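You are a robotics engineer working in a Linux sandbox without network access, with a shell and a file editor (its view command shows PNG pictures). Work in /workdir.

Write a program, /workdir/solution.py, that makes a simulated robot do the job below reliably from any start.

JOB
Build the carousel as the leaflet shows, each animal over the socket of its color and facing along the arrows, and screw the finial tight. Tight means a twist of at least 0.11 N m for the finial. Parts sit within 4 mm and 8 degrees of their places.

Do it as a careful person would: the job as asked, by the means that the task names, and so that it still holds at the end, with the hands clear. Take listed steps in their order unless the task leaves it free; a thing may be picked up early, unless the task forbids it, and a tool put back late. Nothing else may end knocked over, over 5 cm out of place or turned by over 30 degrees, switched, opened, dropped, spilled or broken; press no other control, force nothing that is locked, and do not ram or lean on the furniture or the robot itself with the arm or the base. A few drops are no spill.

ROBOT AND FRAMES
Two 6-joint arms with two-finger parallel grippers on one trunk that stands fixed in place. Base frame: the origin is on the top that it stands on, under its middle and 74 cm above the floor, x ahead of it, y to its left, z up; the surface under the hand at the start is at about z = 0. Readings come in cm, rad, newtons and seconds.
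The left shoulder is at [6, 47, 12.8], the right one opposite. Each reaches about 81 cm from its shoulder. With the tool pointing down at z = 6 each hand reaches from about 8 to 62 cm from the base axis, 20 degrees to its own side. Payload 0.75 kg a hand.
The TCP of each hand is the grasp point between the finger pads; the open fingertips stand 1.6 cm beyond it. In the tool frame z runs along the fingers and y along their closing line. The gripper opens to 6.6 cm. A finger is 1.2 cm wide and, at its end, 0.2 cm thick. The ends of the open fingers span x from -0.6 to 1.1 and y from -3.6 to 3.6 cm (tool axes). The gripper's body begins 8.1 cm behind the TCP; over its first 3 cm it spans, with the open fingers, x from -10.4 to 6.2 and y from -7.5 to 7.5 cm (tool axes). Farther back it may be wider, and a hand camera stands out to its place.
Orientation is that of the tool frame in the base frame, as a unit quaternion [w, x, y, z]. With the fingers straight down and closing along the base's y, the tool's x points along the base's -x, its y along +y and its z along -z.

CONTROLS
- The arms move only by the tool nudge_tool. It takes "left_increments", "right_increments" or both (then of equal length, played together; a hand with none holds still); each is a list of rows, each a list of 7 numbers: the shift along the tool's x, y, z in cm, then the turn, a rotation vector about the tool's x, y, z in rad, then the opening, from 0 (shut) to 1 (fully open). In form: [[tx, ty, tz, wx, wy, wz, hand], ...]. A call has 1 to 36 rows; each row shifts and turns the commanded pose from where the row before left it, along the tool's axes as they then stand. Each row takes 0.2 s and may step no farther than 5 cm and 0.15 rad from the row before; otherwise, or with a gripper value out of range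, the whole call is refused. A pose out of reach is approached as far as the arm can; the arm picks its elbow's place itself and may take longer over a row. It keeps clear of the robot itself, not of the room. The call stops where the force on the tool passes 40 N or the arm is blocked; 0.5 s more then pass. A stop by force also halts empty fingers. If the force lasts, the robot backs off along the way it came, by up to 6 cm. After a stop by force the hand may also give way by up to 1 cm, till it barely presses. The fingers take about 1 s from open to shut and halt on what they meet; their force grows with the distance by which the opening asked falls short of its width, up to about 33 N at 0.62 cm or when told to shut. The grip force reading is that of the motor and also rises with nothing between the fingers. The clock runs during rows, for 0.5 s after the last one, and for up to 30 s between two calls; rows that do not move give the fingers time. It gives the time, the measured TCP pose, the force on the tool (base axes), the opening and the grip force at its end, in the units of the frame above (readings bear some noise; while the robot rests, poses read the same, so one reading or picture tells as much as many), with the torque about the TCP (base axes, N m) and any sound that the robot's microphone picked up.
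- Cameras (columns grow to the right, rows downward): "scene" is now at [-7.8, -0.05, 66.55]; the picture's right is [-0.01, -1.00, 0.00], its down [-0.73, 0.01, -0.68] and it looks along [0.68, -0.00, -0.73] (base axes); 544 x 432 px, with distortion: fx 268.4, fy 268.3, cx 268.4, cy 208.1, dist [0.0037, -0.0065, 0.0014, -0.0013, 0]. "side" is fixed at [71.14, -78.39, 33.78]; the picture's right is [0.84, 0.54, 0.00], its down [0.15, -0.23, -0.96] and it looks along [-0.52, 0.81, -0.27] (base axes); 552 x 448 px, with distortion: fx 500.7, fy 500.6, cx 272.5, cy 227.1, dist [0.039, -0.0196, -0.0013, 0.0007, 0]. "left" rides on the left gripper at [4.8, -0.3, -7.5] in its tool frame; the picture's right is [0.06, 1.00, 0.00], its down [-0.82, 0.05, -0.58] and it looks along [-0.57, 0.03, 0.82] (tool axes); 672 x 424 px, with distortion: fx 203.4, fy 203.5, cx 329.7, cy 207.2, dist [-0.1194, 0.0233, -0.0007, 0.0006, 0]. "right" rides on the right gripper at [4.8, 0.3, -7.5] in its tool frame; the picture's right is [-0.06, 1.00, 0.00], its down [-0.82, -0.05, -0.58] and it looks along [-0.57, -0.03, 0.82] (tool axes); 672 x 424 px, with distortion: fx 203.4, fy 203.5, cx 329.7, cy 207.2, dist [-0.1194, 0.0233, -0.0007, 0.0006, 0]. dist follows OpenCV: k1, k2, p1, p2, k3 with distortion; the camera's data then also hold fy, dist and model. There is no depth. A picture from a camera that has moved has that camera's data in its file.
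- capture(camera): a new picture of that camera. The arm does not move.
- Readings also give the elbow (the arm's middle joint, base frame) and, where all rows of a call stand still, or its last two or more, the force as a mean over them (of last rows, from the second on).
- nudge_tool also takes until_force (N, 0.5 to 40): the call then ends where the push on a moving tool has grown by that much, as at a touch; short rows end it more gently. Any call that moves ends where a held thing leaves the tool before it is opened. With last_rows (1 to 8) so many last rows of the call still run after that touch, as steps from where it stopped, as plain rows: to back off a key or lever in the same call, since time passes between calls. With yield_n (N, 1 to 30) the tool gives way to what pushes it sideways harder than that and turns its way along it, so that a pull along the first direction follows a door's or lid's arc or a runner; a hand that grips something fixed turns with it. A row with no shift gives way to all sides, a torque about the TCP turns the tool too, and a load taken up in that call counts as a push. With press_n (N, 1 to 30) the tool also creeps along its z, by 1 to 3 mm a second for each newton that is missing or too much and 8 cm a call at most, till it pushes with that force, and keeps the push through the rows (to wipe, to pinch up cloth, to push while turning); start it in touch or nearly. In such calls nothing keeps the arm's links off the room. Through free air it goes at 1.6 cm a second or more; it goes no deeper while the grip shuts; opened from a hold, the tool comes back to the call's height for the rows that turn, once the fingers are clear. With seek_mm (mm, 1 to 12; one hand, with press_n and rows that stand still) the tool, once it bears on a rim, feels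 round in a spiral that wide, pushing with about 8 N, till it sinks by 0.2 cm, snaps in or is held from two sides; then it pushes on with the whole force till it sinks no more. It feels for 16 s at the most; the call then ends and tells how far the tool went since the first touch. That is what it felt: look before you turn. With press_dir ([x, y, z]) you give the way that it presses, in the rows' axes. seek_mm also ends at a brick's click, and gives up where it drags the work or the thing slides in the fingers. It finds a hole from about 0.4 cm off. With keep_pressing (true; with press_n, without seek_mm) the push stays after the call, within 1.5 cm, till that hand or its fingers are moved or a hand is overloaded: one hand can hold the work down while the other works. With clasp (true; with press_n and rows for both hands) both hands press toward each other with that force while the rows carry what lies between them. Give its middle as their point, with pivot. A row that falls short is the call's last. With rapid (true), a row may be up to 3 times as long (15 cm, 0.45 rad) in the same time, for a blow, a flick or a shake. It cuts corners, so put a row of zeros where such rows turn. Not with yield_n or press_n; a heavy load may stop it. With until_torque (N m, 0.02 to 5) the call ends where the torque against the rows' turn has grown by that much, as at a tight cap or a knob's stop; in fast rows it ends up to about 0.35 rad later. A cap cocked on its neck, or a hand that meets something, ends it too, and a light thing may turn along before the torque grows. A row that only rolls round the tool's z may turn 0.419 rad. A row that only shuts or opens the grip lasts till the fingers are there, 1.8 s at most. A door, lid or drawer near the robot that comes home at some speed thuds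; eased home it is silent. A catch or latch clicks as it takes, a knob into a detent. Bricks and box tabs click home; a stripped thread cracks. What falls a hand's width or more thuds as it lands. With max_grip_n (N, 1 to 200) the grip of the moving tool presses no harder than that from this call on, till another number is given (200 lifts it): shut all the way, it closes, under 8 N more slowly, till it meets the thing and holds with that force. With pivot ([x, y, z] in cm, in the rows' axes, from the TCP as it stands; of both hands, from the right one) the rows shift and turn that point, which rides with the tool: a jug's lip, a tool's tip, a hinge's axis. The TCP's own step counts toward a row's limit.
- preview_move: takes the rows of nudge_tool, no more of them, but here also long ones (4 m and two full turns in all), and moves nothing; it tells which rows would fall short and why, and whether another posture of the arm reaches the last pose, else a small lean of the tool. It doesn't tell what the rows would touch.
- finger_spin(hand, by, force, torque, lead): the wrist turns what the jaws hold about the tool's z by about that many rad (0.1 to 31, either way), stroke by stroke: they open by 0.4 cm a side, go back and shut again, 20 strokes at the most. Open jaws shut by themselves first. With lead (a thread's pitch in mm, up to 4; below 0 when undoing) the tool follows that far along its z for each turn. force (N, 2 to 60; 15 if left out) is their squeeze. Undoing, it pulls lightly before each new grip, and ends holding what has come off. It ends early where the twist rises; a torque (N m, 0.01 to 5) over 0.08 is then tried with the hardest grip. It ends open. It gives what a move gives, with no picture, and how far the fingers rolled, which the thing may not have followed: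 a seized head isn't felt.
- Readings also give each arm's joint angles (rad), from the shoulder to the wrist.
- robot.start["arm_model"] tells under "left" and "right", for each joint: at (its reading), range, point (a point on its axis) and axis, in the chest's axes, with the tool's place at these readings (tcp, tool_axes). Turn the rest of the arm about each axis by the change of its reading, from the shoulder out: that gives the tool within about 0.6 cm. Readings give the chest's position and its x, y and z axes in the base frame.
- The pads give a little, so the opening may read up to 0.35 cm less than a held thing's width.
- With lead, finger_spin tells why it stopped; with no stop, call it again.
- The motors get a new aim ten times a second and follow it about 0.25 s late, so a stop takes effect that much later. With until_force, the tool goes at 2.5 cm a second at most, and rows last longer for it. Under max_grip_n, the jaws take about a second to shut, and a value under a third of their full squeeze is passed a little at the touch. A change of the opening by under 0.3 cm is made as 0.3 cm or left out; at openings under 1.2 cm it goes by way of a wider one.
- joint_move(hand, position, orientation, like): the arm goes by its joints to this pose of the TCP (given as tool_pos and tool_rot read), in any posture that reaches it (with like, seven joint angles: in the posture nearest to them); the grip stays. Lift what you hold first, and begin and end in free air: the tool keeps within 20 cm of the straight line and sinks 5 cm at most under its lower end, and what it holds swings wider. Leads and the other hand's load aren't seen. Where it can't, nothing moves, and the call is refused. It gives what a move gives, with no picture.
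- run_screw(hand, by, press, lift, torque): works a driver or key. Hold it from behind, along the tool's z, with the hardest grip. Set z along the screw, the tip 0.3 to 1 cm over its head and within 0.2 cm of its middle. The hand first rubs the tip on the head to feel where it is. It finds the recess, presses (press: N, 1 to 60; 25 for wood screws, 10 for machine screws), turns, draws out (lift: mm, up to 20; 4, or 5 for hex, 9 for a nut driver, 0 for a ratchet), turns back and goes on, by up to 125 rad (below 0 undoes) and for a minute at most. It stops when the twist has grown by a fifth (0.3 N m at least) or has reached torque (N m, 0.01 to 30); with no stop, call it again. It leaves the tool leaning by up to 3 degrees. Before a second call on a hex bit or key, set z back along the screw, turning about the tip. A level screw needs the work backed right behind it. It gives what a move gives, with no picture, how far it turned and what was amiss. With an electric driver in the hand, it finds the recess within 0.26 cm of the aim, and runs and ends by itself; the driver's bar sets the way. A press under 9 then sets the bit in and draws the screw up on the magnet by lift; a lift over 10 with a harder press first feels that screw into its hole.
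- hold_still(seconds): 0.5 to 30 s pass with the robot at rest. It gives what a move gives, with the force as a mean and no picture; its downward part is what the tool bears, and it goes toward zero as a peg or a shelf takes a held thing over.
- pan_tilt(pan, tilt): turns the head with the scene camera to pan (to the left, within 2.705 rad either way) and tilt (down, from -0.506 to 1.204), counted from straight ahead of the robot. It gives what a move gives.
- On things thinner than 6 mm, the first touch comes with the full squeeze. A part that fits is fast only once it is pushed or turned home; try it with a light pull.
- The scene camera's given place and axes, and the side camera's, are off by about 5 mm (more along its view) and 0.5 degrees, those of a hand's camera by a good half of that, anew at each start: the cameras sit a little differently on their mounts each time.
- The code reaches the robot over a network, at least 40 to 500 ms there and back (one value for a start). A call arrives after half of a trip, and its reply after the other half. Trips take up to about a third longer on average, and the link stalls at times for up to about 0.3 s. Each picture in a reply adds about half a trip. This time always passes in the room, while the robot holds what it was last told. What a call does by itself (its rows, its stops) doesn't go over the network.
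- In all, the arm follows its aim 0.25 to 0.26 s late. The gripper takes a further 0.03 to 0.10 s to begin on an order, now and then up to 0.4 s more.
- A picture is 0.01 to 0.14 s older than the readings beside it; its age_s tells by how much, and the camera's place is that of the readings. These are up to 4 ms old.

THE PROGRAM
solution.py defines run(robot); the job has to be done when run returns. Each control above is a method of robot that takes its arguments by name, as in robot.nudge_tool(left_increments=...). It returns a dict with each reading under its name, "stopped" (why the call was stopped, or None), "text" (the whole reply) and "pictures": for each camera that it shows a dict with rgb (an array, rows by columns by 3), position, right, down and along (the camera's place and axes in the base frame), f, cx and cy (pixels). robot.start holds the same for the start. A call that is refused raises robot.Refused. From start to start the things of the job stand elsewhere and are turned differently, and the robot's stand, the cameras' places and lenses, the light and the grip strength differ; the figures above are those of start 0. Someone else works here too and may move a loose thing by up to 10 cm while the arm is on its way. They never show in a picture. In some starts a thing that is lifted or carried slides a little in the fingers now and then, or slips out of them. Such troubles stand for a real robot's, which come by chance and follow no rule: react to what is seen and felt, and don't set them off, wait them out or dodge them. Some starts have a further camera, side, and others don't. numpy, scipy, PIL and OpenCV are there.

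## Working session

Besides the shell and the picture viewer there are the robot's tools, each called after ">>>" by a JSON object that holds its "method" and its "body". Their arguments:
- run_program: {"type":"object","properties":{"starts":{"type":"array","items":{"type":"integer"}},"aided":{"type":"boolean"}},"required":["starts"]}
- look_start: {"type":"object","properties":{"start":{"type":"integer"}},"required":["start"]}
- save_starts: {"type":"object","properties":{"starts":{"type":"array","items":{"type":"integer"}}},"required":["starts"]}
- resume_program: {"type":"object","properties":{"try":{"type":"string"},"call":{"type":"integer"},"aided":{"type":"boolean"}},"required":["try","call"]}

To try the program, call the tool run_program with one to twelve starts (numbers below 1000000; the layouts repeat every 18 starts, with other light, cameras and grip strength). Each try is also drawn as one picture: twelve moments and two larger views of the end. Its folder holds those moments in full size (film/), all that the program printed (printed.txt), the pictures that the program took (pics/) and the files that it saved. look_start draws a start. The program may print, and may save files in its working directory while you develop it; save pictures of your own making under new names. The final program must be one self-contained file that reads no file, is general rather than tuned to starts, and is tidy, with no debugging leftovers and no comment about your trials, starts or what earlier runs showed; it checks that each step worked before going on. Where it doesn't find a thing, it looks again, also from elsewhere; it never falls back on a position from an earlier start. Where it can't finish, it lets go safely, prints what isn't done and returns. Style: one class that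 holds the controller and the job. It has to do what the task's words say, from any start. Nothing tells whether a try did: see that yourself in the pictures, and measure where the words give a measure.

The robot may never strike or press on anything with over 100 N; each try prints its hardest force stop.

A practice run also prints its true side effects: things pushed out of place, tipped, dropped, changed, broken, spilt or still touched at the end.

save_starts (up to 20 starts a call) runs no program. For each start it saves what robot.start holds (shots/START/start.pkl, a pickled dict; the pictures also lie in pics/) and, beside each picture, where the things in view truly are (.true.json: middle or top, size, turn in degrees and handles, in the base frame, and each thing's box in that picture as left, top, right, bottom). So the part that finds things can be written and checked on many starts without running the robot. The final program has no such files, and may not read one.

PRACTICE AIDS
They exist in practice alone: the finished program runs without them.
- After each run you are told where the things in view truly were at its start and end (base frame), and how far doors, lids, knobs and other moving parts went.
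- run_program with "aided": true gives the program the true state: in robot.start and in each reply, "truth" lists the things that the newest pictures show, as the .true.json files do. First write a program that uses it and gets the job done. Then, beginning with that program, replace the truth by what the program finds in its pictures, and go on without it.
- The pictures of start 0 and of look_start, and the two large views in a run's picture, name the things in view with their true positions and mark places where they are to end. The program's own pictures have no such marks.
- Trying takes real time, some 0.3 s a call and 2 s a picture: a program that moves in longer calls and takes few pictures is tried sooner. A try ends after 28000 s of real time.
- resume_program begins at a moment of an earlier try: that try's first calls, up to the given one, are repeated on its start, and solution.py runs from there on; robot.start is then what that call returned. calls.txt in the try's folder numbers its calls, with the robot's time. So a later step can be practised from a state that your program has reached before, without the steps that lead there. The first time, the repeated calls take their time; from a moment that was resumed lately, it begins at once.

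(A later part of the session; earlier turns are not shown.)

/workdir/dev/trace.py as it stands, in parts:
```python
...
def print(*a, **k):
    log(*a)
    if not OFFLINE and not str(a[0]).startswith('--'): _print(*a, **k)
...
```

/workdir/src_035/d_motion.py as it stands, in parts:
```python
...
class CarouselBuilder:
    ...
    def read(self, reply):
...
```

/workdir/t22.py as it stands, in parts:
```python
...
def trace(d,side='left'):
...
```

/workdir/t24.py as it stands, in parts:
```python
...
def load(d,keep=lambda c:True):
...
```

```bash
cd /workdir; cat src/e_find.py src/f_plan.py; cat t27.py t25.py t24.py
```

```text
    # ---- finding the parts

    def note(self, shape, pose, sure):
        thing = SimpleNamespace(shape=shape, pose=pose, sure=sure, seated=False, socket=None)
        self.things.append(thing)
        return thing

    def forget(self, thing):
        self.things = [other for other in self.things if other is not thing]

    def head_view(self):
        """A head picture, aligned with the board, with the arms and the leaflet masked."""
        picture = self.robot.capture(camera="scene")["pictures"]["scene"]
        view = make_view(picture, self.to_world @ picture_pose(picture), self.head_gain)
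        hidden = np.uint8(silhouette(view, [LEAFLET], np.eye(4)))
        for arm in self.arms:
            balls, tool = self.bulk(arm), self.tool(arm)
            elbow = spot_of(arm.base @ turn(Z, arm.joints[0]) @ turn(Y, arm.joints[1]), UPPER_ARM)
            links = np.r_[np.linspace(arm.base[:3, 3], elbow, 10), np.linspace(elbow, spot_of(tool, -HAND * UP), 10)]
            points = carry(inverse(view.pose), np.r_[carry(tool, balls[:, :3]), links])
            for point, radius in zip(points, np.r_[balls[:, 3], np.full(20, 4.0)] + 0.7):
                if point[2] > 10:
                    cv2.circle(hidden, np.int32(pixels(view, point)).tolist(), int(view.focal[0] * radius / point[2]), 1, -1)
        view.free = hidden == 0
        start = view.pose
        step, _ = align([(view, BOARD), (view, BASE)], lambda x: [inverse(start @ twist(x))] * 2,
                        [0.5] * 3 + [0.01] * 3, (8, 5, 3, 2))
        view.pose = start @ twist(step)
        return view

    def surveys(self):
        """Looks over the table ever more thoroughly, and pauses after each look."""
        table = carry(self.to_world, block((3, -54, 0), (63, 54, 0)))
        yield self.survey(self.head_view(), table)
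        for arm in self.arms:
            self.park(arm)
        yield self.survey(self.head_view(), table)
        for spot in SEARCH_SPOTS:
            for view in self.views_of(SimpleNamespace(shape=CANOPY, pose=shift(spot)), 1):
                yield self.survey(view, lathe([(16, 0)], spot))

    def survey(self, view, region):
        """Forgets things that a view shows to be gone, and notes the patches in a region that nothing explains."""
        free = view.free & ~silhouette(view, [LEAFLET], np.eye(4))
        view.free = free & ~self.drawn(view, [thing for thing in self.things if thing.seated])
        for thing in self.things:
            if not thing.seated and thing.shape is not POLE:
                shown = read_mask(view.free, project(view, carry(thing.pose, thing.shape.corners))).mean()
                least = 0.7 if thing.shape.radius > 5 else 0.35 if thing.sure else np.inf
                if shown > 0.6 and coverage(view, thing.shape, thing.pose)[1] < least:
                    self.forget(thing)
        view.free = free & silhouette(view, [region], np.eye(4))
        self.note_patches(view)

    @staticmethod
    def drawn(view, things):
        return silhouette(view, [carry(thing.pose, piece) for thing in things for piece in thing.shape.pieces], np.eye(4))

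    def bare_base(self, view):
        """The pixels in which the base shows."""
        covered = self.drawn(view, [thing for thing in self.things if thing.seated and thing.shape is PLATFORM])
        return silhouette(view, BASE.pieces, np.eye(4)) & widen(~covered, 2)

    def track_platform(self, view):
        """Measures how the platform has turned and shifted, and takes what rides on it along."""
        platform, free = self.seated(PLATFORM), view.free
        others = [t for t in self.things if t.sure and t.pose[2, 3] > platform.pose[2, 3] + 0.5 and (t.seated or t.shape.radius > 5)]
        view.free = free & ~widen(self.drawn(view, others) | silhouette(view, MAST.pieces, np.eye(4)), 1)
        guesses = [*platform.pose @ turn(Z, np.array([0, -0.08, 0.08, -0.2, 0.2])), turn_to_sockets([view], platform.pose)]
        found = [fit_pose([view], PLATFORM, pose, [0.2, 0.2, 0.1, 1e-4, 1e-4, 0.1], (6, 4, 3, 2)) for pose in guesses]
        votes = [sum(np.sum(silhouette(view, PLATFORM.coats[paint], pose) & view.free & (paint_map(view, paint) > 0.5))
                     for paint in SOCKET_PAINTS) * share * (1 + 0.1 * (k == 0)) for k, (pose, share) in enumerate(found)]
        view.free = free
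        if max(votes) > 0.8 * (view.focal[0] / length(view.pose[:3, 3] - platform.pose[:3, 3])) ** 2:
            pose = found[np.argmax(votes)][0]
            moved = shift([*pose[:2, 3], platform.pose[2, 3]]) @ turn(Z, heading(pose[:3, 0])) @ inverse(platform.pose)
            for thing in self.things:
                if thing is platform or thing.seated and thing.socket:
                    thing.pose = moved @ thing.pose

    def note_patches(self, view):
        """Notes a guess for each colored patch that no known thing explains."""
        scale = view.focal[0] / view.pose[2, 3]
        for shapes in ([PLATFORM], [CANOPY], [POLE], *([s for s in SMALL_PARTS if s.patch == paint] for paint in PAINTS)):
            shapes = [shape for shape in shapes if self.wanted(shape)]
            if not shapes:
                continue
            paint, large = shapes[0].patch, shapes[0].radius > 5
            pieces = [carry(thing.pose, piece) for thing in self.things for coat, pieces in thing.shape.coats.items()
                      for piece in pieces if paint in (coat, thing.shape.patch) or (coat, paint) == ("wood", "orange")
                      or thing.shape.radius > 5 and not thing.sure and paint != "streak"]
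            known = silhouette(view, pieces + [LETTERING] * (paint == "streak"), np.eye(4)) | self.bare_base(view) & (paint == "purple")
            paint = "brass" if shapes[0] is WASHER else paint
            for blob in find_blobs(view, paint, (25 if large else 0.5) * scale ** 2, ~widen(known, 0.7 * scale), large * 1.5 * scale):
                rim = ground(view, np.argwhere(blob)[:, ::-1], 2.0)
                area = blob.sum() * (length(rim.mean(0) - view.pose[:3, 3]) / view.focal[0]) ** 2
                (x, y), sides, angle = cv2.minAreaRect(np.float32(rim[:, :2]))
                (narrow, wide), pose = sorted(sides), shift([x, y, self.floor(np.array([x, y]))])
                if paint == "streak":
                    if 5 < wide < 16 and narrow < 3:
                        lying = turn(Z, (angle + 90 * (sides[1] > sides[0])) * DEG) @ turn(Y, np.pi / 2)
                        self.note(POLE, pose @ shift(POLE.radius * UP) @ lying @ shift(-POLE.middle), False)
                elif narrow > 11 and wide < 26 if large else 1 < area < 45:
                    self.note(min(shapes, key=lambda s: abs(np.log(area / s.area))), pose, False)

    def wanted(self, shape):
        """Whether a part of this shape is not yet accounted for."""
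        return sum(thing.shape is shape and thing.sure for thing in self.things) < shape.count

    @staticmethod
    def floor(spot):
        return BOARD_TOP * bool(np.all(np.abs(spot[:2] - BOARD.middle[:2]) < np.ptp(BOARD.corners[:, :2], axis=0) / 2))

    def mask(self, view, thing):
        """Masks what stands in front of a thing, and other things of its color."""
        eye, spot = view.pose[:3, 3], spot_of(thing.pose, thing.shape.middle)
        heights, alike, ahead = carry(thing.pose, thing.shape.corners)[:, 2], [], []
        for shape, pose in [(MAST, np.eye(4)), *((t.shape, t.pose) for t in self.things if t is not thing and t.sure)]:
            threaded = shape in (MAST, POLE) and length(pose[:2, 3] - spot[:2]) < 0.8
            level = heights.max() if threaded else heights.min() + 0.15
            for paint, piece in ((paint, carry(pose, piece)) for paint, coat in shape.coats.items() for piece in coat):
                upper = np.maximum(piece, (-np.inf, -np.inf, level))
                if thing.shape.patch in (paint, shape.patch):
                    alike.append(piece)
                elif piece[:, 2].max() > level + 0.1 and (length(upper.mean(0)[:2] - eye[:2]) < length(spot[:2] - eye[:2]) + 0.8
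                                                          or length(upper.mean(0) - eye) < length(spot - eye) - 1.5):
                    ahead.append(upper)
        view.free &= ~widen(silhouette(view, alike, np.eye(4)) | self.bare_base(view) & (thing.shape.patch == "purple"), 3)
        view.free &= ~widen(silhouette(view, ahead, np.eye(4)), 2)
        return view

    def vantage(self, arm, thing, taken):
        """Joint angles for a clear, slanting look at a thing from a side not yet taken, and that side; or None."""
        spot, solids = spot_of(thing.pose, thing.shape.middle), self.solids(thing)
        azimuths, tilts, rolls, spans = np.array(list(product(range(-180, 180, 15), (0, 15, 30, 45), (0, 90, 180, -90), (0, 2.5, 5)))).T
        poses = self.viewpoint(arm, spot, aim(self.bearing(arm, spot) + azimuths * DEG, tilts * DEG, rolls * DEG),
                               (14 + 1.2 * max(thing.shape.radius, thing.shape.height / 2) + spans)[:, None])
        joints, room = self.solve(arm, poses)
        ways = unit((poses @ arm.mount)[:, :3, 3] - spot)
        costs = np.abs(joints - arm.joints) @ [1, 1, 1, 0.3, 0.3, 0.25] + 3 * np.abs(np.arccos(ways[:, 2]) - 33 * DEG) + spans / 8
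        for way in taken:
            costs += 8 * np.maximum(0, 45 * DEG - np.arccos(np.clip(ways @ way, -1, 1)))
        costs[(room < 0.05) | (poses[:, 2, 3] < LOOKING_HEIGHT)] = np.inf
        order = np.argsort(costs)[:min(400, np.isfinite(costs).sum())]
        if not len(order):
            return None
        lines = spot + ways[order, None] * np.arange(2.0, 14)[:, None]
        costs = costs[order] + 2.5 * np.maximum(0, 1.2 - distance(solids, lines).min(1))
        costs[self.clearance(arm, joints[order], hand_balls(WIDEST), self.solids()) < 1.8] = np.inf
        return (joints[order[costs.argmin()]], ways[order[costs.argmin()]]) if np.isfinite(costs.min()) else None

    def views_of(self, thing, count):
        """Yields close views of a thing, each from another side."""
        taken = []
        for arm in sorted(self.arms, key=lambda a: length(thing.pose[:2, 3] - a.base[:2, 3]) + 6 * a.parked):
            while not arm.load and len(taken) < count and (vantage := self.vantage(arm, thing, taken)):
                self.travel(arm, vantage[0], opening=WIDEST)
                taken.append(vantage[1])
                yield self.look(arm)

    def examine(self, thing):
        """Looks at a thing closely to tell what it is and how it lies; forgets it if it is not there."""
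        spot, shapes = spot_of(thing.pose, thing.shape.middle), [thing.shape]
        if not thing.sure and thing.shape.radius < 5:
            shapes += [s for s in SMALL_PARTS if s.patch == thing.shape.patch and s is not thing.shape and self.wanted(s)]
        views, score = [], 0.0
        for view in self.views_of(thing, 4):
            views.append(self.mask(view, thing))
            if len(views) > 1:
                shape, (pose, score) = max(((s, locate(views, s, spot)) for s in shapes), key=lambda option: option[1][1])
                if score > 0.75 or pose is None and len(views) > 2:
                    break
        if score < 0.55:
            self.forget(thing)
            return False
        thing.shape, thing.pose, thing.sure = shape, settle(views, shape, pose), True
        return True

    def find(self, station):
        """A loose part for a station, with its place and that of its neighbors known."""
        shape = station.shape
        for _ in self.surveys():
            guesses = [t for t in self.things if not t.sure and t.shape.patch == shape.patch and (t.shape.radius > 5) == (shape.radius > 5)]
            for guess in sorted(guesses, key=lambda t: t.shape is not shape):
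                if self.wanted(shape):
                    self.examine(guess)
            if not self.wanted(shape):
                break
        else:
            for pose in (station.seats[0], *DECK_SPOTS):
                if self.wanted(shape):
                    self.examine(self.note(shape, pose, False))
        loose = [thing for thing in self.things if thing.shape is shape and thing.sure and not thing.seated]
        if not loose:
            raise Setback(f"the {shape.name} is not in view")
        thing = min(loose, key=lambda t: min(length(t.pose[:2, 3] - station.mouth[:2]), 15))
        for other in self.things:
            if not other.sure and length(other.pose[:2, 3] - thing.pose[:2, 3]) < 6 + other.shape.radius + shape.radius:
                self.examine(other)
        return thing

    # ---- planning a part's way to its place

    def station(self, shape, socket):
        """Where a part belongs: its seats with their costs, and the point at which it first meets its rod or socket."""
        below = [thing for thing in self.things if thing.seated and thing.socket == socket]
        if socket is None:
            seat, mouth = shift((BASE_TOP + sum(thing.shape.height for thing in below)) * UP), MAST_TOP * UP
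        else:
            foot = self.seated(PLATFORM).pose @ turn(Z, SOCKET_PAINTS.index(socket) * np.pi / 2) @ shift([SOCKET_CIRCLE, 0, 0])
            rise = SOCKET_FLOOR if shape is POLE else SOCKET_TOP + sum(t.shape.height for t in below if t.shape is not POLE)
            seat = foot @ shift(rise * UP) @ turn(Z, np.pi / 2)
            mouth = spot_of(foot, (SOCKET_TOP if shape is POLE else SOCKET_FLOOR + POLE.height) * UP)
        yaws = np.arange(24 if shape.rounded else 1) * 15 * DEG
        costs = 2 * np.sin(2 * yaws) ** 2 * (shape is PLATFORM)
        return SimpleNamespace(shape=shape, socket=socket, seats=seat @ turn(Z, yaws), costs=costs, mouth=mouth,
                               depth=mouth[2] - seat[2, 3])

    def seated(self, shape, socket=None):
        return next(thing for thing in self.things if thing.seated and thing.shape is shape and thing.socket == socket)

    def stretch(self, arm, tools, rise):
        """Joint angles for tool poses, and what it costs to work there and `rise` higher so near the arm's limits."""
        joints, room = self.solve(arm, tools)
        above, higher = self.solve(arm, shift(rise * UP) @ tools)
        room = np.minimum(room, higher)
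        usable = (room > 0) & (np.abs(above - joints).max(-1) < 0.3 + 0.07 * rise)
        return joints, np.where(usable, 2 * np.exp(-np.maximum(room, 0) / 0.1) + STRAINED * (room < 0.04), np.inf)

    def crowding(self, arm, joints, widths, solids, give=0.0):
        """What it costs to have the hand at joint angles, opened round a width, so near the floor and the solids.

        At a high cost, the hand may come nearer by `give` than it should.
        """
        costs = np.zeros(len(joints))
        for width in np.unique(widths):
            balls = hand_balls(min(width + SLACK, WIDEST))
            needed = np.r_[0.1 + 0.04 * (1.6 - balls[:, 2]), np.ones(6)]
            for bodies, weight, scale in ((FLOORS, 1.0, 0.15), (solids, 3.0, 0.4)):
                chosen = np.flatnonzero((widths == width) & np.isfinite(costs))
                spare = (self.gaps(arm, joints[chosen], balls, bodies, 6.0) - needed).min(1)
                costs[chosen] += np.where(spare < -give, np.inf, weight * np.exp(-np.maximum(spare, 0) / scale) + (10 - 40 * spare) * (spare < 0))
        return costs

    def rest_costs(self, arm, shape, poses, solids, allowed=True, give=0.0):
        """The cost of each hold on a part at each resting pose, and the best twin of that pose."""
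        holds, turned = holds_of(shape.name), poses[:, None] @ twins(shape)
        upward = np.einsum("ptj,hkj->pthk", turned[..., 2, :3], holds.poses[:, 1:3, :3])
        costs = np.full(upward.shape[:3], np.inf)
        chosen = np.nonzero((np.abs(upward[..., 0]) < 0.5) & (upward[..., 1] < -0.5) & allowed)
        tools = turned[chosen[:2]] @ inverse(holds.poses)[chosen[2]]
        joints, strain = self.stretch(arm, tools, 5.0)
        for failed in self.shunned:
            strain += 2.0 * (length(tools[:, :3, 3] - failed[:3, 3]) < 2) * (np.sum(tools[:, :3, :3] * failed[:3, :3], (1, 2)) > 2.85)
        usable = np.isfinite(strain)
        strain[usable] += self.crowding(arm, joints[usable], holds.widths[chosen[2]][usable], solids, give)
        costs[chosen] = strain + holds.costs[chosen[2]] + 4 * upward[chosen][:, 0] ** 2
        return costs.min(1), costs.argmin(1)

    def lowering_costs(self, arm, station, entries, widths, solids):
        """The cost of threading a part from tool poses at the mouth, and how deep the hand can follow it."""
        least, lowest = min(station.depth, 1.2 + (station.shape is not WASHER) * 0.6), station.depth
        costs = self.stretch(arm, shift(-least * UP) @ entries, least + 3.0)[1]
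        best, depths = np.full(len(entries), np.inf), np.zeros(len(entries))
        previous = self.solve(arm, entries)[0]
        if station.shape is FINIAL:
            turned, strain = self.stretch(arm, turn(Z, -FIRST_TURN) @ entries, 2.0)
            costs += strain + np.where(np.abs(turned - previous).max(1) < 1.3, 15 * (1 + entries[:, 2, 2]), np.inf)
        for depth in (-1.5, *np.linspace(least, lowest, int((lowest - least) / 1.6) + 1)):
            chosen = np.flatnonzero(np.isfinite(costs))
            joints, room = self.solve(arm, shift(-depth * UP) @ entries[chosen])
            near = self.crowding(arm, joints, widths[chosen], solids)
            near[(room < 0.01) | (np.abs(joints - previous[chosen]).max(1) > 0.6)] = np.inf
            previous[chosen] = joints
            costs[chosen] += 0.25 * near
            total = costs[chosen] + near + (lowest - depth) * (0.25 if station.shape.rounded else 2.0)
            better = (total < best[chosen]) & (depth > 0)
            best[chosen[better]], depths[chosen[better]] = total[better], depth
        return best, depths

    def finish_costs(self, arm, station, solids):
        """The cost of each hold for putting a part in its place."""
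        holds = holds_of(station.shape.name)
        chosen, costs = np.flatnonzero(np.isfinite(holds.threading)), np.full(len(holds.costs), np.inf)
        entries = shift(station.depth * UP) @ station.seats[:, None] @ inverse(holds.poses[chosen])
        lowering = self.lowering_costs(arm, station, entries.reshape(-1, 4, 4),
                                       np.tile(holds.widths[chosen], len(entries)), solids)[0]
        costs[chosen] = (lowering.reshape(len(entries), -1) + station.costs[:, None]).min(0) + holds.threading[chosen]
        return costs

    def rests(self, thing, solids):
        """Poses in which a part may be set down on the way, each with a cost."""
        shape, reach = thing.shape, max(thing.shape.radius, thing.shape.height / 2)
        grid = np.array([(x, y, 0.0) for x in np.arange(-25, 14, 1.5) for y in np.arange(-38, 39, 1.5)])
        grid[:, 2] = [self.floor(spot) for spot in grid]
        edge = np.abs(np.max(np.abs(grid[:, :2] - BOARD.middle[:2]) - np.ptp(BOARD.corners[:, :2], axis=0) / 2, 1))
        room = np.minimum(distance(solids, grid + 0.8 * UP, 9.0 + reach), edge + 3.0) - reach
        grid, room = grid[(room > 2.5) & (edge > reach + 0.3)], room[(room > 2.5) & (edge > reach + 0.3)]
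        if not len(grid):
            return np.zeros((0, 4, 4)), np.zeros(0)
        anchors = (thing.pose[:2, 3], (-18, 0), (-15, 10), (-15, -10), (0, 22), (0, -22), (8, 14), (8, -14))
        spots = grid[sorted({np.argmax(room - 0.35 * length(grid[:, :2] - anchor)) for anchor in anchors})]
        yaws = turn(Z, np.arange(12) * 30 * DEG)
        stands = [(np.eye(4), 0.0)] if len(twins(shape)) > 1 else [(yaw, 0.0) for yaw in yaws]
        if shape is FINIAL:
            stands += [(yaw @ turn(Y, lean * DEG), 1 + lean / 30) for yaw in yaws for lean in FINIAL_FACETS
                       if (lean + 20) * DEG < lean_of(thing.pose)]
        if not shape.rounded:
            stands += [(yaw @ turn(X, lean * DEG), 0.0) for yaw in yaws for lean in (90, -90) if lean_of(thing.pose) > 0.5]
        if shape is POLE:
            stands = [(yaw @ turn(Y, np.pi / 2), 3.0) for yaw in yaws[:6]]
        poses, costs = [], []
        for spot, (attitude, cost) in product(spots, stands):
            middle = spot_of(attitude, shape.middle)
            poses.append(shift(spot - [*middle[:2], carry(attitude, shape.corners)[:, 2].min()]) @ attitude)
            costs.append(cost)
        return np.array(poses), np.array(costs)

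    def plan(self, thing, station):
        """The next move of a part: the arm, the hold, the part's pose as it is taken, and a rest (None: its place)."""
        shape, solids = thing.shape, self.solids(thing, floors=False)
        picks, turned = map(np.array, zip(*(self.rest_costs(arm, shape, thing.pose[None], solids, give=0.5) for arm in self.arms)))
        picks, finish = picks[:, 0], np.array([self.finish_costs(arm, station, solids) for arm in self.arms])
        onward, rests, table = np.full(picks.shape, np.inf), [], None
        if (picks + finish).min() > REGRASP:
            rests, extra = self.rests(thing, solids)
        if len(rests):
            allowed = (holds_of(shape.name).costs < 0.2) | np.isfinite(picks).any(0) | np.isfinite(finish).any(0)
            allowed |= not shape.rounded and lean_of(thing.pose) > 0.5
            table = np.array([self.rest_costs(arm, shape, rests, solids, allowed)[0] for arm in self.arms])
            value = REGRASP + extra + (table + finish[:, None]).min((0, 2))
            value = np.minimum(value, REGRASP + extra + (table + (table + value[:, None]).min(1, keepdims=True)).min((0, 2)))
            table = table + value[:, None]
            onward = table.min(1)
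        totals = picks + np.minimum(finish, onward)
        side, hold = np.unravel_index(totals.argmin(), totals.shape)
        if np.isinf(totals[side, hold]):
            raise Setback(f"no way to take the {shape.name} to its place")
        return SimpleNamespace(arm=self.arms[side], hold=holds_of(shape.name).poses[hold], width=holds_of(shape.name).widths[hold],
                               pose=thing.pose @ twins(shape)[turned[side, 0, hold]], cost=totals[side, hold],
                               rest=None if finish[side, hold] <= onward[side, hold] else rests[table[side, :, hold].argmin()])


# log listing: python3 t27.py RUN a b
import pickle,sys,numpy as np
from scipy.spatial.transform import Rotation as R
np.set_printoptions(precision=2,suppress=True,linewidth=200)
st,log=pickle.load(open('runs/%s/log.pkl'%sys.argv[1],'rb')); base=int(sys.argv[4]) if len(sys.argv)>4 else 0
for i,(n,k,x) in enumerate(log,1+base):
    if not int(sys.argv[2])<=i<=int(sys.argv[3]): continue
    if isinstance(x,str): print(i,n,x); continue
    if n=='capture': print(i,'capture',k); continue
    h='left' if 'left_increments' in k or k.get('hand')=='left' else 'right'
    print(i,n[:6],h[0],len(k.get(h+'_increments',[])),'t%.0f'%x['clock'],np.array(x[h+'_tool_pos']),'F',np.array(x[h+'_force']).round(0),'T',np.array(x[h+'_torque']),'w %.2f g %.0f'%(x[h+'_width'],x[h+'_finger_force']),x['stopped'] or '',x.get('sound',''), x['text'][:150] if 'out of' in x['text'] or 'short' in x['text'] else '')
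# montage: python3 t25.py [cols=4] [half=100] RUN:call,call RUN:call...
from t24 import *; from dbg import *; from solution import *
opt=dict(a.split('=') for a in sys.argv[1:] if '=' in a); ims=[]; half=int(opt.get('half',100)); size=int(opt.get('size',400))
for a in sys.argv[1:]:
    if '=' in a: continue
    run,cs=a.split(':'); V=load(run,lambda c:any(0<=c-int(k)<=25 for k in cs.split(','))); calls=sorted(V)
    for c in map(int,cs.split(',')):
        v=V[c]; items=[]
        if v.by!='head':
            a=v.arm; nxt=V[calls[min(calls.index(c)+1,len(calls)-1)]].b; na=next(x for x in nxt.arms if x.name==a.name)
            if a.load: items=[(a.load.shape.pieces,v.tool@na.hold,(0,255,0))]
        if opt.get('all'): items+=[(t.shape.pieces,t.pose,(0,255,255)) for t in v.b.things if t.sure and (v.by=='head' or t is not v.arm.load)]
        centre=(336,int(opt.get('y',190))) if v.by!='head' else project(v,[(0,0,8)])[0]
        im=show(v,items,centre,half,size/2/half); cv2.putText(im,str(c),(5,20),0,.7,(0,255,255),2); ims.append(im)
mont(ims,int(opt.get('cols',4)),'v/a.png')
# replay a run with its own program, collecting views
import sys,importlib.util,io,contextlib,pickle,numpy as np
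from replay import Replay
def collect(d):
    sp=importlib.util.spec_from_file_location('old',d+'/solution.py'); M=importlib.util.module_from_spec(sp); sp.loader.exec_module(M)
    out=[]; L=M.CarouselBuilder.look; H=M.CarouselBuilder.head_view
    def look(b,arm):
        v=L(b,arm); f=sys._getframe(1).f_code.co_name
        out.append(dict(call=M.BASE_CALL+len(b.robot.log),by=f,picture=v.picture,reading=v.reading,arm=arm.name,width=arm.width,state=M.snapshot(b))); return v
    def head(b):
        v=H(b); out.append(dict(call=M.BASE_CALL+len(b.robot.log),by='head',picture=v.picture,pose=v.pose,free=v.free.copy(),state=M.snapshot(b))); return v
    M.CarouselBuilder.look=look; M.CarouselBuilder.head_view=head; M.guard=lambda s:None
    import os; R=Replay(d); R.log=R.log[:int(os.environ.get('UPTO',9999))]; M.OFFLINE=True; M.CarouselBuilder.finish=lambda b:None
    with contextlib.redirect_stdout(io.StringIO()): M.run(R)
    pickle.dump(out,open(d+'/views.pkl','wb')); return out
def load(d,keep=lambda c:True):
    import os,solution as S
    d='runs/'+d; out=pickle.load(open(d+'/views.pkl','rb')) if os.path.exists(d+'/views.pkl') else collect(d); V={}
    first=next((o for o in out if o['by'] not in('calibrate',)),out[-1])
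    for o in out:
        if not keep(o['call']): continue
        b=S.restore(None,(first if o['by']=='calibrate' else o)['state'])
        if o['by']=='head': v=S.make_view(o['picture'],o['pose'],b.head_gain); v.free=o['free']
        else: arm=next(a for a in b.arms if a.name==o['arm']); v=b.hand_view(arm,o['picture'],o['reading'],o['width']); v.arm=arm
        v.b=b; v.by=o['by']; v.call=o['call']; V[o['call']]=v
    return V
if __name__=='__main__':
    V=load(sys.argv[1]); print([(c,v.by) for c,v in V.items()])
```

```bash
cd /workdir; python3 t27.py 035_start72 255 294 | cut -c1-220; UPTO=295 python3 t25.py cols=4 half=130 size=400 035_start72:261,263,266,269,277,281 2>&1 | tail -3; python3 -c "
from t24 import *
V=load('035_start72',lambda c:255<c<295); print([(c,v.by) for c,v in V.items()])"
```

```text
255 nudge_ l 5 t395 [28.35 40.79  7.45] F [ 0. -1.  3.] T [0.19 0.13 0.15] w 2.07 g 0   
256 nudge_ l 1 t396 [28.11 40.6   7.64] F [ 4. -3. -3.] T [ 0.05 -0.04 -0.06] w 2.07 g 0   
257 nudge_ l 1 t396 [28.14 41.02  7.55] F [-0. -1.  1.] T [-0.25  0.03 -0.03] w 2.07 g 0   
258 nudge_ l 2 t397 [28.27 40.7   7.51] F [ 0. -1. -4.] T [0.28 0.01 0.06] w 2.07 g 0   
259 nudge_ l 2 t399 [28.3  40.68  7.51] F [-1.  1.  1.] T [0.19 0.07 0.04] w 0.66 g 33   
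260 nudge_ l 4 t400 [28.15 40.47 12.52] F [-0.  1. -6.] T [-0.14 -0.17 -0.15] w 0.66 g 33   
261 capture {'camera': 'left'}
262 nudge_ l 34 t408 [37.79  9.41 14.43] F [ 1. -1.  3.] T [ 0.07  0.11 -0.19] w 0.66 g 33   
263 capture {'camera': 'left'}
264 nudge_ l 6 t410 [40.41  5.41 15.08] F [-7.  6. -2.] T [-0.08 -0.06  0.11] w 0.66 g 33   
265 nudge_ l 1 t411 [41.07  5.6  15.24] F [-6.  6. -1.] T [ 0.02  0.19 -0.14] w 0.66 g 33   
266 nudge_ l 2 t412 [40.55  4.99 15.3 ] F [-0. -1.  2.] T [-0.02 -0.12  0.11] w 0.66 g 33   
267 nudge_ l 1 t413 [40.64  5.69 14.93] F [-2.  1.  1.] T [-0.12 -0.1   0.2 ] w 0.66 g 33   
268 nudge_ l 2 t414 [40.65  5.08 15.29] F [-7.  6. -1.] T [ 0.14  0.1  -0.21] w 0.66 g 33   
269 capture {'camera': 'left'}
270 nudge_ l 2 t415 [40.89  5.35 14.67] F [ 2. -1.  3.] T [ 0.04  0.1  -0.06] w 0.66 g 33   
271 nudge_ l 4 t416 [40.73  5.39 14.35] F [ 1. -2.  2.] T [-0.13 -0.08  0.25] w 0.66 g 33   
272 nudge_ l 5 t418 [40.81  5.55 14.27] F [-2. -0. -1.] T [-0.08 -0.07  0.17] w 0.66 g 32   
273 nudge_ l 5 t420 [40.84  5.3  14.48] F [-2.  1.  1.] T [-0.12 -0.09  0.2 ] w 0.66 g 33   
274 nudge_ l 3 t421 [40.83  5.48 14.26] F [-0.  0.  1.] T [-0.05  0.03  0.  ] w 0.66 g 33   
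275 nudge_ l 4 t422 [40.92  5.55 13.31] F [-3.  2.  1.] T [-0.08 -0.13  0.09] w 0.66 g 33   
276 nudge_ l 2 t423 [40.94  5.51 12.94] F [-5.  3.  3.] T [ 0.04 -0.09  0.02] w 0.66 g 33   
277 capture {'camera': 'left'}
278 nudge_ l 2 t424 [40.96  5.29 12.92] F [ 9. -6.  2.] T [ 0.1   0.11 -0.2 ] w 0.66 g 33   
279 nudge_ l 2 t426 [40.85  5.22 12.83] F [ 8. -5.  0.] T [ 0.01  0.21 -0.16] w 2.04 g 0   
280 nudge_ l 4 t427 [40.72  5.07 16.79] F [ 1. -0. -5.] T [-0.14 -0.14  0.19] w 2.04 g 0   
281 capture {'camera': 'left'}
282 nudge_ l 11 t430 [39.19  9.84 19.25] F [ 9. -8.  0.] T [-0.04  0.08  0.02] w 6.57 g 0   
283 capture {'camera': 'left'}
284 nudge_ l 19 t435 [34.74  3.72 18.69] F [  4. -11.   4.] T [0.12 0.19 0.07] w 6.57 g 0   
285 capture {'camera': 'left'}
286 nudge_ l 1 t436 [34.83  3.86 17.97] F [-1.  3.  1.] T [-0.13  0.03 -0.02] w 6.57 g 0   
287 capture {'camera': 'left'}
288 nudge_ l 23 t442 [42.76  9.38 19.46] F [12. -8.  3.] T [ 0.22  0.12 -0.1 ] w 6.57 g 0   
289 capture {'camera': 'left'}
290 nudge_ l 23 t447 [41.88  9.27 19.99] F [ 1. -2. -2.] T [-0.04 -0.03  0.03] w 6.57 g 0   
291 capture {'camera': 'left'}
292 nudge_ l 25 t453 [32.73 11.09 18.33] F [ 4. -8.  1.] T [0.15 0.12 0.13] w 6.57 g 0   
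293 capture {'camera': 'left'}
294 nudge_ l 2 t454 [32.53 11.06 20.75] F [ 1. -1. -5.] T [-0.15 -0.12 -0.14] w 6.57 g 0   
    v=V[c]; items=[]
      ~^^^
KeyError: 266
[(261, 'feel'), (263, 'feel'), (269, 'feel'), (277, 'feel'), (281, 'insert'), (283, 'views_of'), (285, 'views_of'), (287, 'views_of'), (289, 'views_of'), (291, 'views_of'), (293, 'views_of')]
```

```bash
cd /workdir; python3 t25.py cols=4 half=110 size=440 all=1 035_start72:261,263,269,277,281,283,285,289 2>&1 | tail -3
```

```text
(no output)
```

View /workdir/v/a.png

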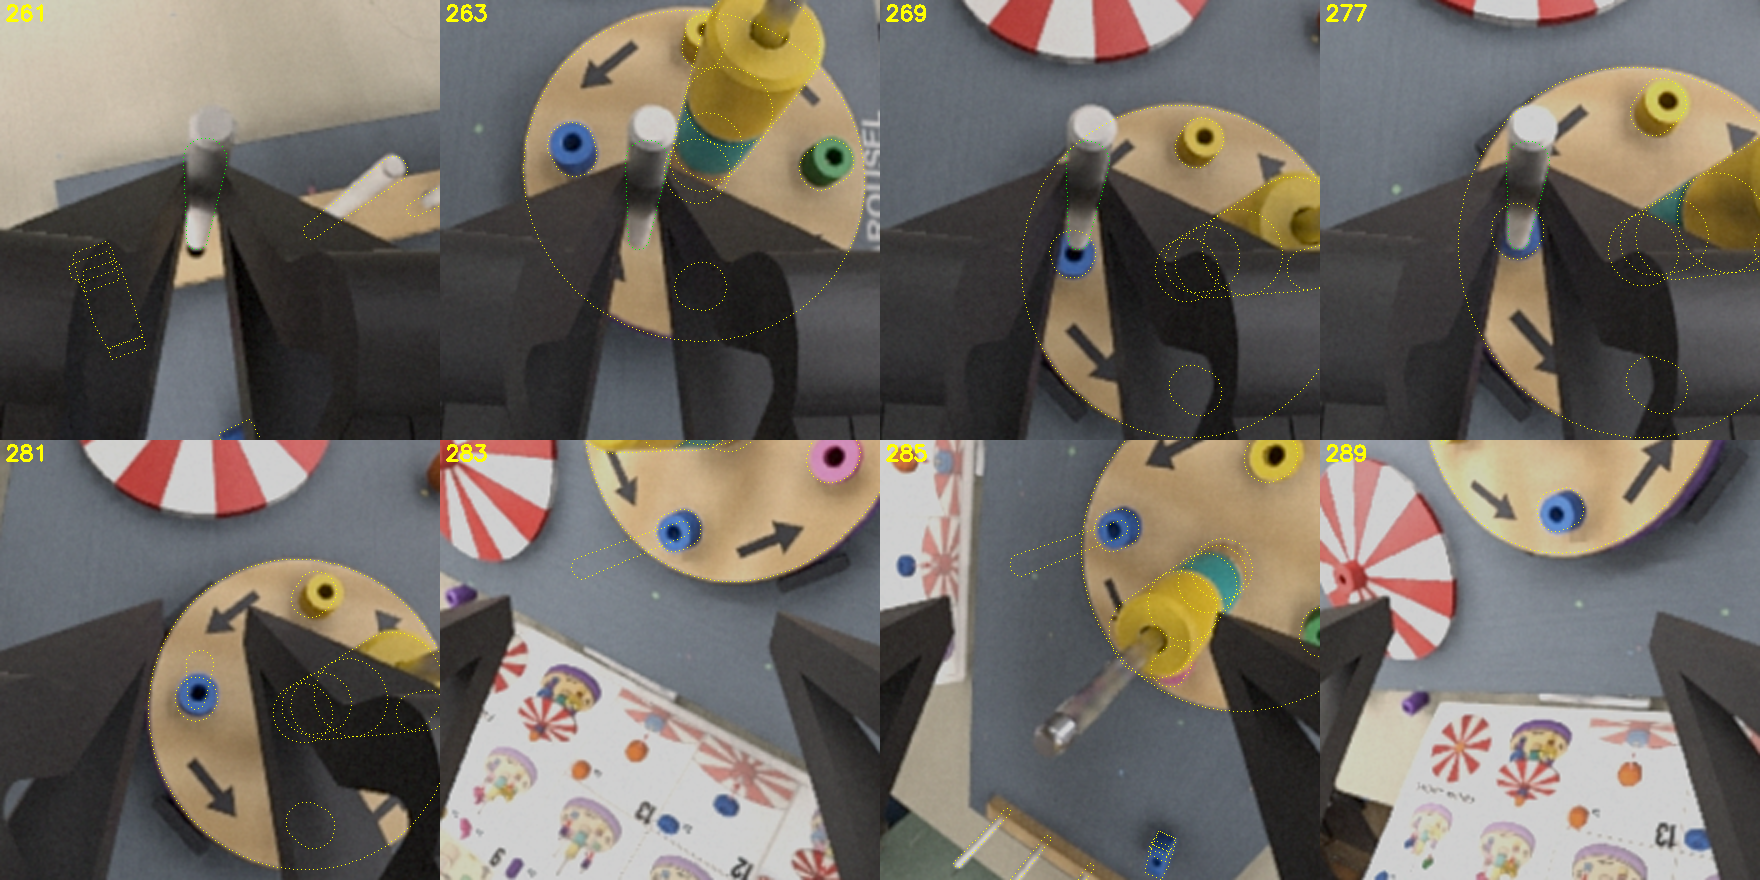

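```bash
cd /workdir; cat > t82.py <<'E'
import glob,re
for f in sorted(glob.glob('runs/03[235]_start*/trace.txt')):
    L=open(f).read().split('\n'); cur=None; feels=[]
    for i,l in enumerate(L):
        if l.startswith('-- '):
            if l.split()[1]!='pole': cur=None
            else: cur=l
        if cur and l.startswith(' plan'): feels=[]
        if cur and l.strip().startswith('feel'):
            v=list(map(float,re.search(r'\[(.*?)\]',l).group(1).split())); feels.append((int(l.split()[1]),round((v[0]**2+v[2]**2)**.5*(1 if v[2]>0 else -1),1),float(l.split('sh')[1].split()[0])))
        if cur and l.strip().startswith('release'):
            z=float(re.search(r'\[(.*?)\]',l).group(1).split()[2])
            nxt=next((x for x in L[i:] if x.startswith('Setback') or x.startswith('-- ')),'')
            big=max(abs(x[1]) for x in feels) if feels else 0
            if nxt.startswith('Setb') or z>4.85 or z<4.4 or big>3.5: print(f.split('/')[1],l.strip(),feels,'|',nxt[:60] if nxt.startswith('Setb') else '')
E
python3 t82.py; sed -n 1,405p src/c_vision.py | grep -n "^def "
```

```text
032_start36 release 244 [-5.84 -0.45 4.89] F [8 -6 -1] [(228, -0.3, 0.58), (230, -0.3, 0.83), (232, -0.3, 0.84), (243, -0.5, 0.81)] | 
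032_start36 release 333 [-0.20 5.41 4.88] F [5 -10 -1] [(317, 1.3, 0.68), (320, 0.6, 0.75), (322, 0.5, 0.71), (332, 0.6, 0.78)] | Setback: the pole does not show in its place
032_start38 release 307 [0.36 5.66 4.91] F [4 -8 -3] [(287, -0.2, 0.76), (290, -0.3, 0.83), (292, -0.1, 0.97), (306, -0.1, 0.85)] | 
033_start60 release 715 [-5.46 -33.42 1.24] F [-1 -2 11] [(311, -0.1, 0.66), (313, -0.5, 0.86), (315, -0.3, 0.89), (343, -0.2, 0.89), (347, -0.1, 0.89), (357, 0.4, 0.8), (713, -0.4, 0.74)] | 
033_start60 release 919 [5.37 -0.30 4.70] F [7 6 -0] [(907, 1.2, 0.88), (909, 0.1, 0.73), (911, -0.1, 0.81), (918, -0.1, 0.72)] | Setback: the pole does not show in its place
033_start60 release 979 [5.85 -0.57 4.72] F [7 -5 -4] [(966, 1.5, 0.93), (968, -0.3, 0.72), (970, -0.2, 0.71), (978, -0.6, 0.63)] | Setback: the pole does not show in its place
033_start66 release 245 [5.66 -0.51 4.98] F [7 -6 2] [(231, 9.0, 0.63), (233, -0.3, 0.58), (236, -0.1, 0.61), (244, -0.1, 0.69)] | Setback: the pole does not show in its place
033_start70 release 237 [-5.70 -0.56 4.99] F [2 -9 -2] [(217, -0.1, 0.56), (219, -0.2, 0.87), (221, -0.1, 0.87), (236, 0.5, 0.9)] | 
035_start72 release 278 [5.92 -0.39 5.00] F [9 -6 2] [(261, 8.9, 0.54), (263, -0.2, 0.55), (269, -0.1, 0.6), (277, -0.0, 0.63)] | Setback: the pole does not show in its place
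035_start77 release 336 [0.92 5.71 4.53] F [8 -4 -2] [(264, -0.2, 0.82), (266, -0.4, 0.8), (268, -3.6, 0.73), (303, -3.4, 0.55), (306, 0.6, 0.61), (335, 7.5, 0.62)] | Setback: the pole does not show in its place
035_start77 release 406 [1.94 5.42 4.97] F [7 -4 0] [(371, -4.8, 0.45), (373, 1.2, 0.57), (375, 0.6, 0.88), (405, 1.3, 0.59)] | Setback: the pole does not show in its place
035_start81 release 394 [0.61 5.56 5.08] F [1 -9 -2] [(374, -3.7, 0.8), (377, 0.2, 0.84), (379, 0.2, 0.84), (393, 0.9, 0.85)] | 
035_start81 release 648 [-19.06 -13.99 0.02] F [2 0 12] [(374, -3.7, 0.8), (377, 0.2, 0.84), (379, 0.2, 0.84), (393, 0.9, 0.85), (646, 0.8, 0.68)] | 
035_start81 release 685 [-10.93 -14.55 1.64] F [0 -0 8] [(681, -1.8, 0.95), (683, 0.2, 0.64)] | 
035_start81 release 823 [-11.02 -14.58 1.51] F [1 1 3] [(702, 1.4, 0.61), (704, -2.4, 0.68), (706, -1.4, 0.68), (745, -1.2, 0.7), (747, -0.2, 0.71), (782, -0.5, 0.69), (784, -0.1, 0.65), (817, 3.2, 0.67), (821, -2.0, 0.62)] | 
035_start81 release 914 [-0.14 -5.77 4.97] F [-1 0 -5] [(843, -1.5, 0.9), (845, 0.2, 0.77), (847, -0.1, 0.68), (877, -0.1, 0.61), (879, -0.0, 0.69), (913, 0.6, 0.78)] | 
035_start83 release 264 [-5.81 -0.55 4.86] F [0 -1 3] [(232, -0.6, 0.82), (235, -0.4, 0.81), (238, -0.1, 0.82), (263, 0.5, 0.82)] | 
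035_start83 release 294 [0.08 -6.04 4.38] F [2 -15 -1] [(280, -0.8, 0.79), (283, 3.6, 0.41), (289, 0.4, 0.77), (293, 0.2, 0.85)] | 
035_start87 release 258 [-5.75 0.11 4.87] F [2 -10 -0] [(238, -3.4, 0.73), (240, 0.3, 0.66), (243, 0.1, 0.84), (257, 0.6, 0.74)] | 
035_start89 release 194 [-5.91 -0.38 4.99] F [7 -7 -1] [(182, 9.1, 0.64), (184, -0.1, 0.6), (187, -0.1, 0.71), (193, -0.0, 0.79)] | Setback: the pole does not show in its place
035_start89 release 320 [5.75 0.11 4.86] F [0 -2 3] [(307, -0.4, 0.86), (309, -0.1, 0.68), (311, -0.1, 0.89), (319, 0.4, 0.83)] | 
10:def ramp(value):
14:def picture_pose(picture):
21:def make_view(picture, pose, gain):
32:def pixels(view, points):
43:def project(view, points):
47:def sight(view, spots):
54:def ground(view, spots, height):
60:def paint_map(view, paint):
90:def read_mask(mask, spots, border=4):
98:def disc(radius):
102:def widen(mask, reach):
106:def close_gaps(mask, reach):
110:def outline(view, corners, spacing):
128:def fill(mask, spots):
133:def silhouette(view, pieces, pose):
142:def find_edges(view, spots, normals, paint, reach, shade):
169:def leeway(eye, points, ring):
175:def contours(view, shape, seen):
206:def match_contour(view, shape, seen, reach):
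216:def align(pairs, place, spread, reaches, start=None):
244:def fit_pose(views, shape, pose, spread, reaches=(6, 4, 3, 2, 2), pivot=None):
257:def best_fit(view, shape, poses, spread, reaches=(6, 4, 3, 2, 2), pivot=None, enough=0.7):
270:def find_blobs(view, paint, least, allowed=True, bridge=0):
278:def centroid(mask):
282:def nearest_blob(view, paint, spot, size):
291:def tangent_planes(view, blob):
304:def attitudes(shape):
314:def filled(blob):
319:def agreement(views, blobs, shape, pose):
328:def coverage(view, shape, pose):
336:def turn_to_sockets(views, pose):
346:def hole_agrees(view, poses):
358:def locate(views, shape, spot):
394:def settle(views, shape, pose):
```

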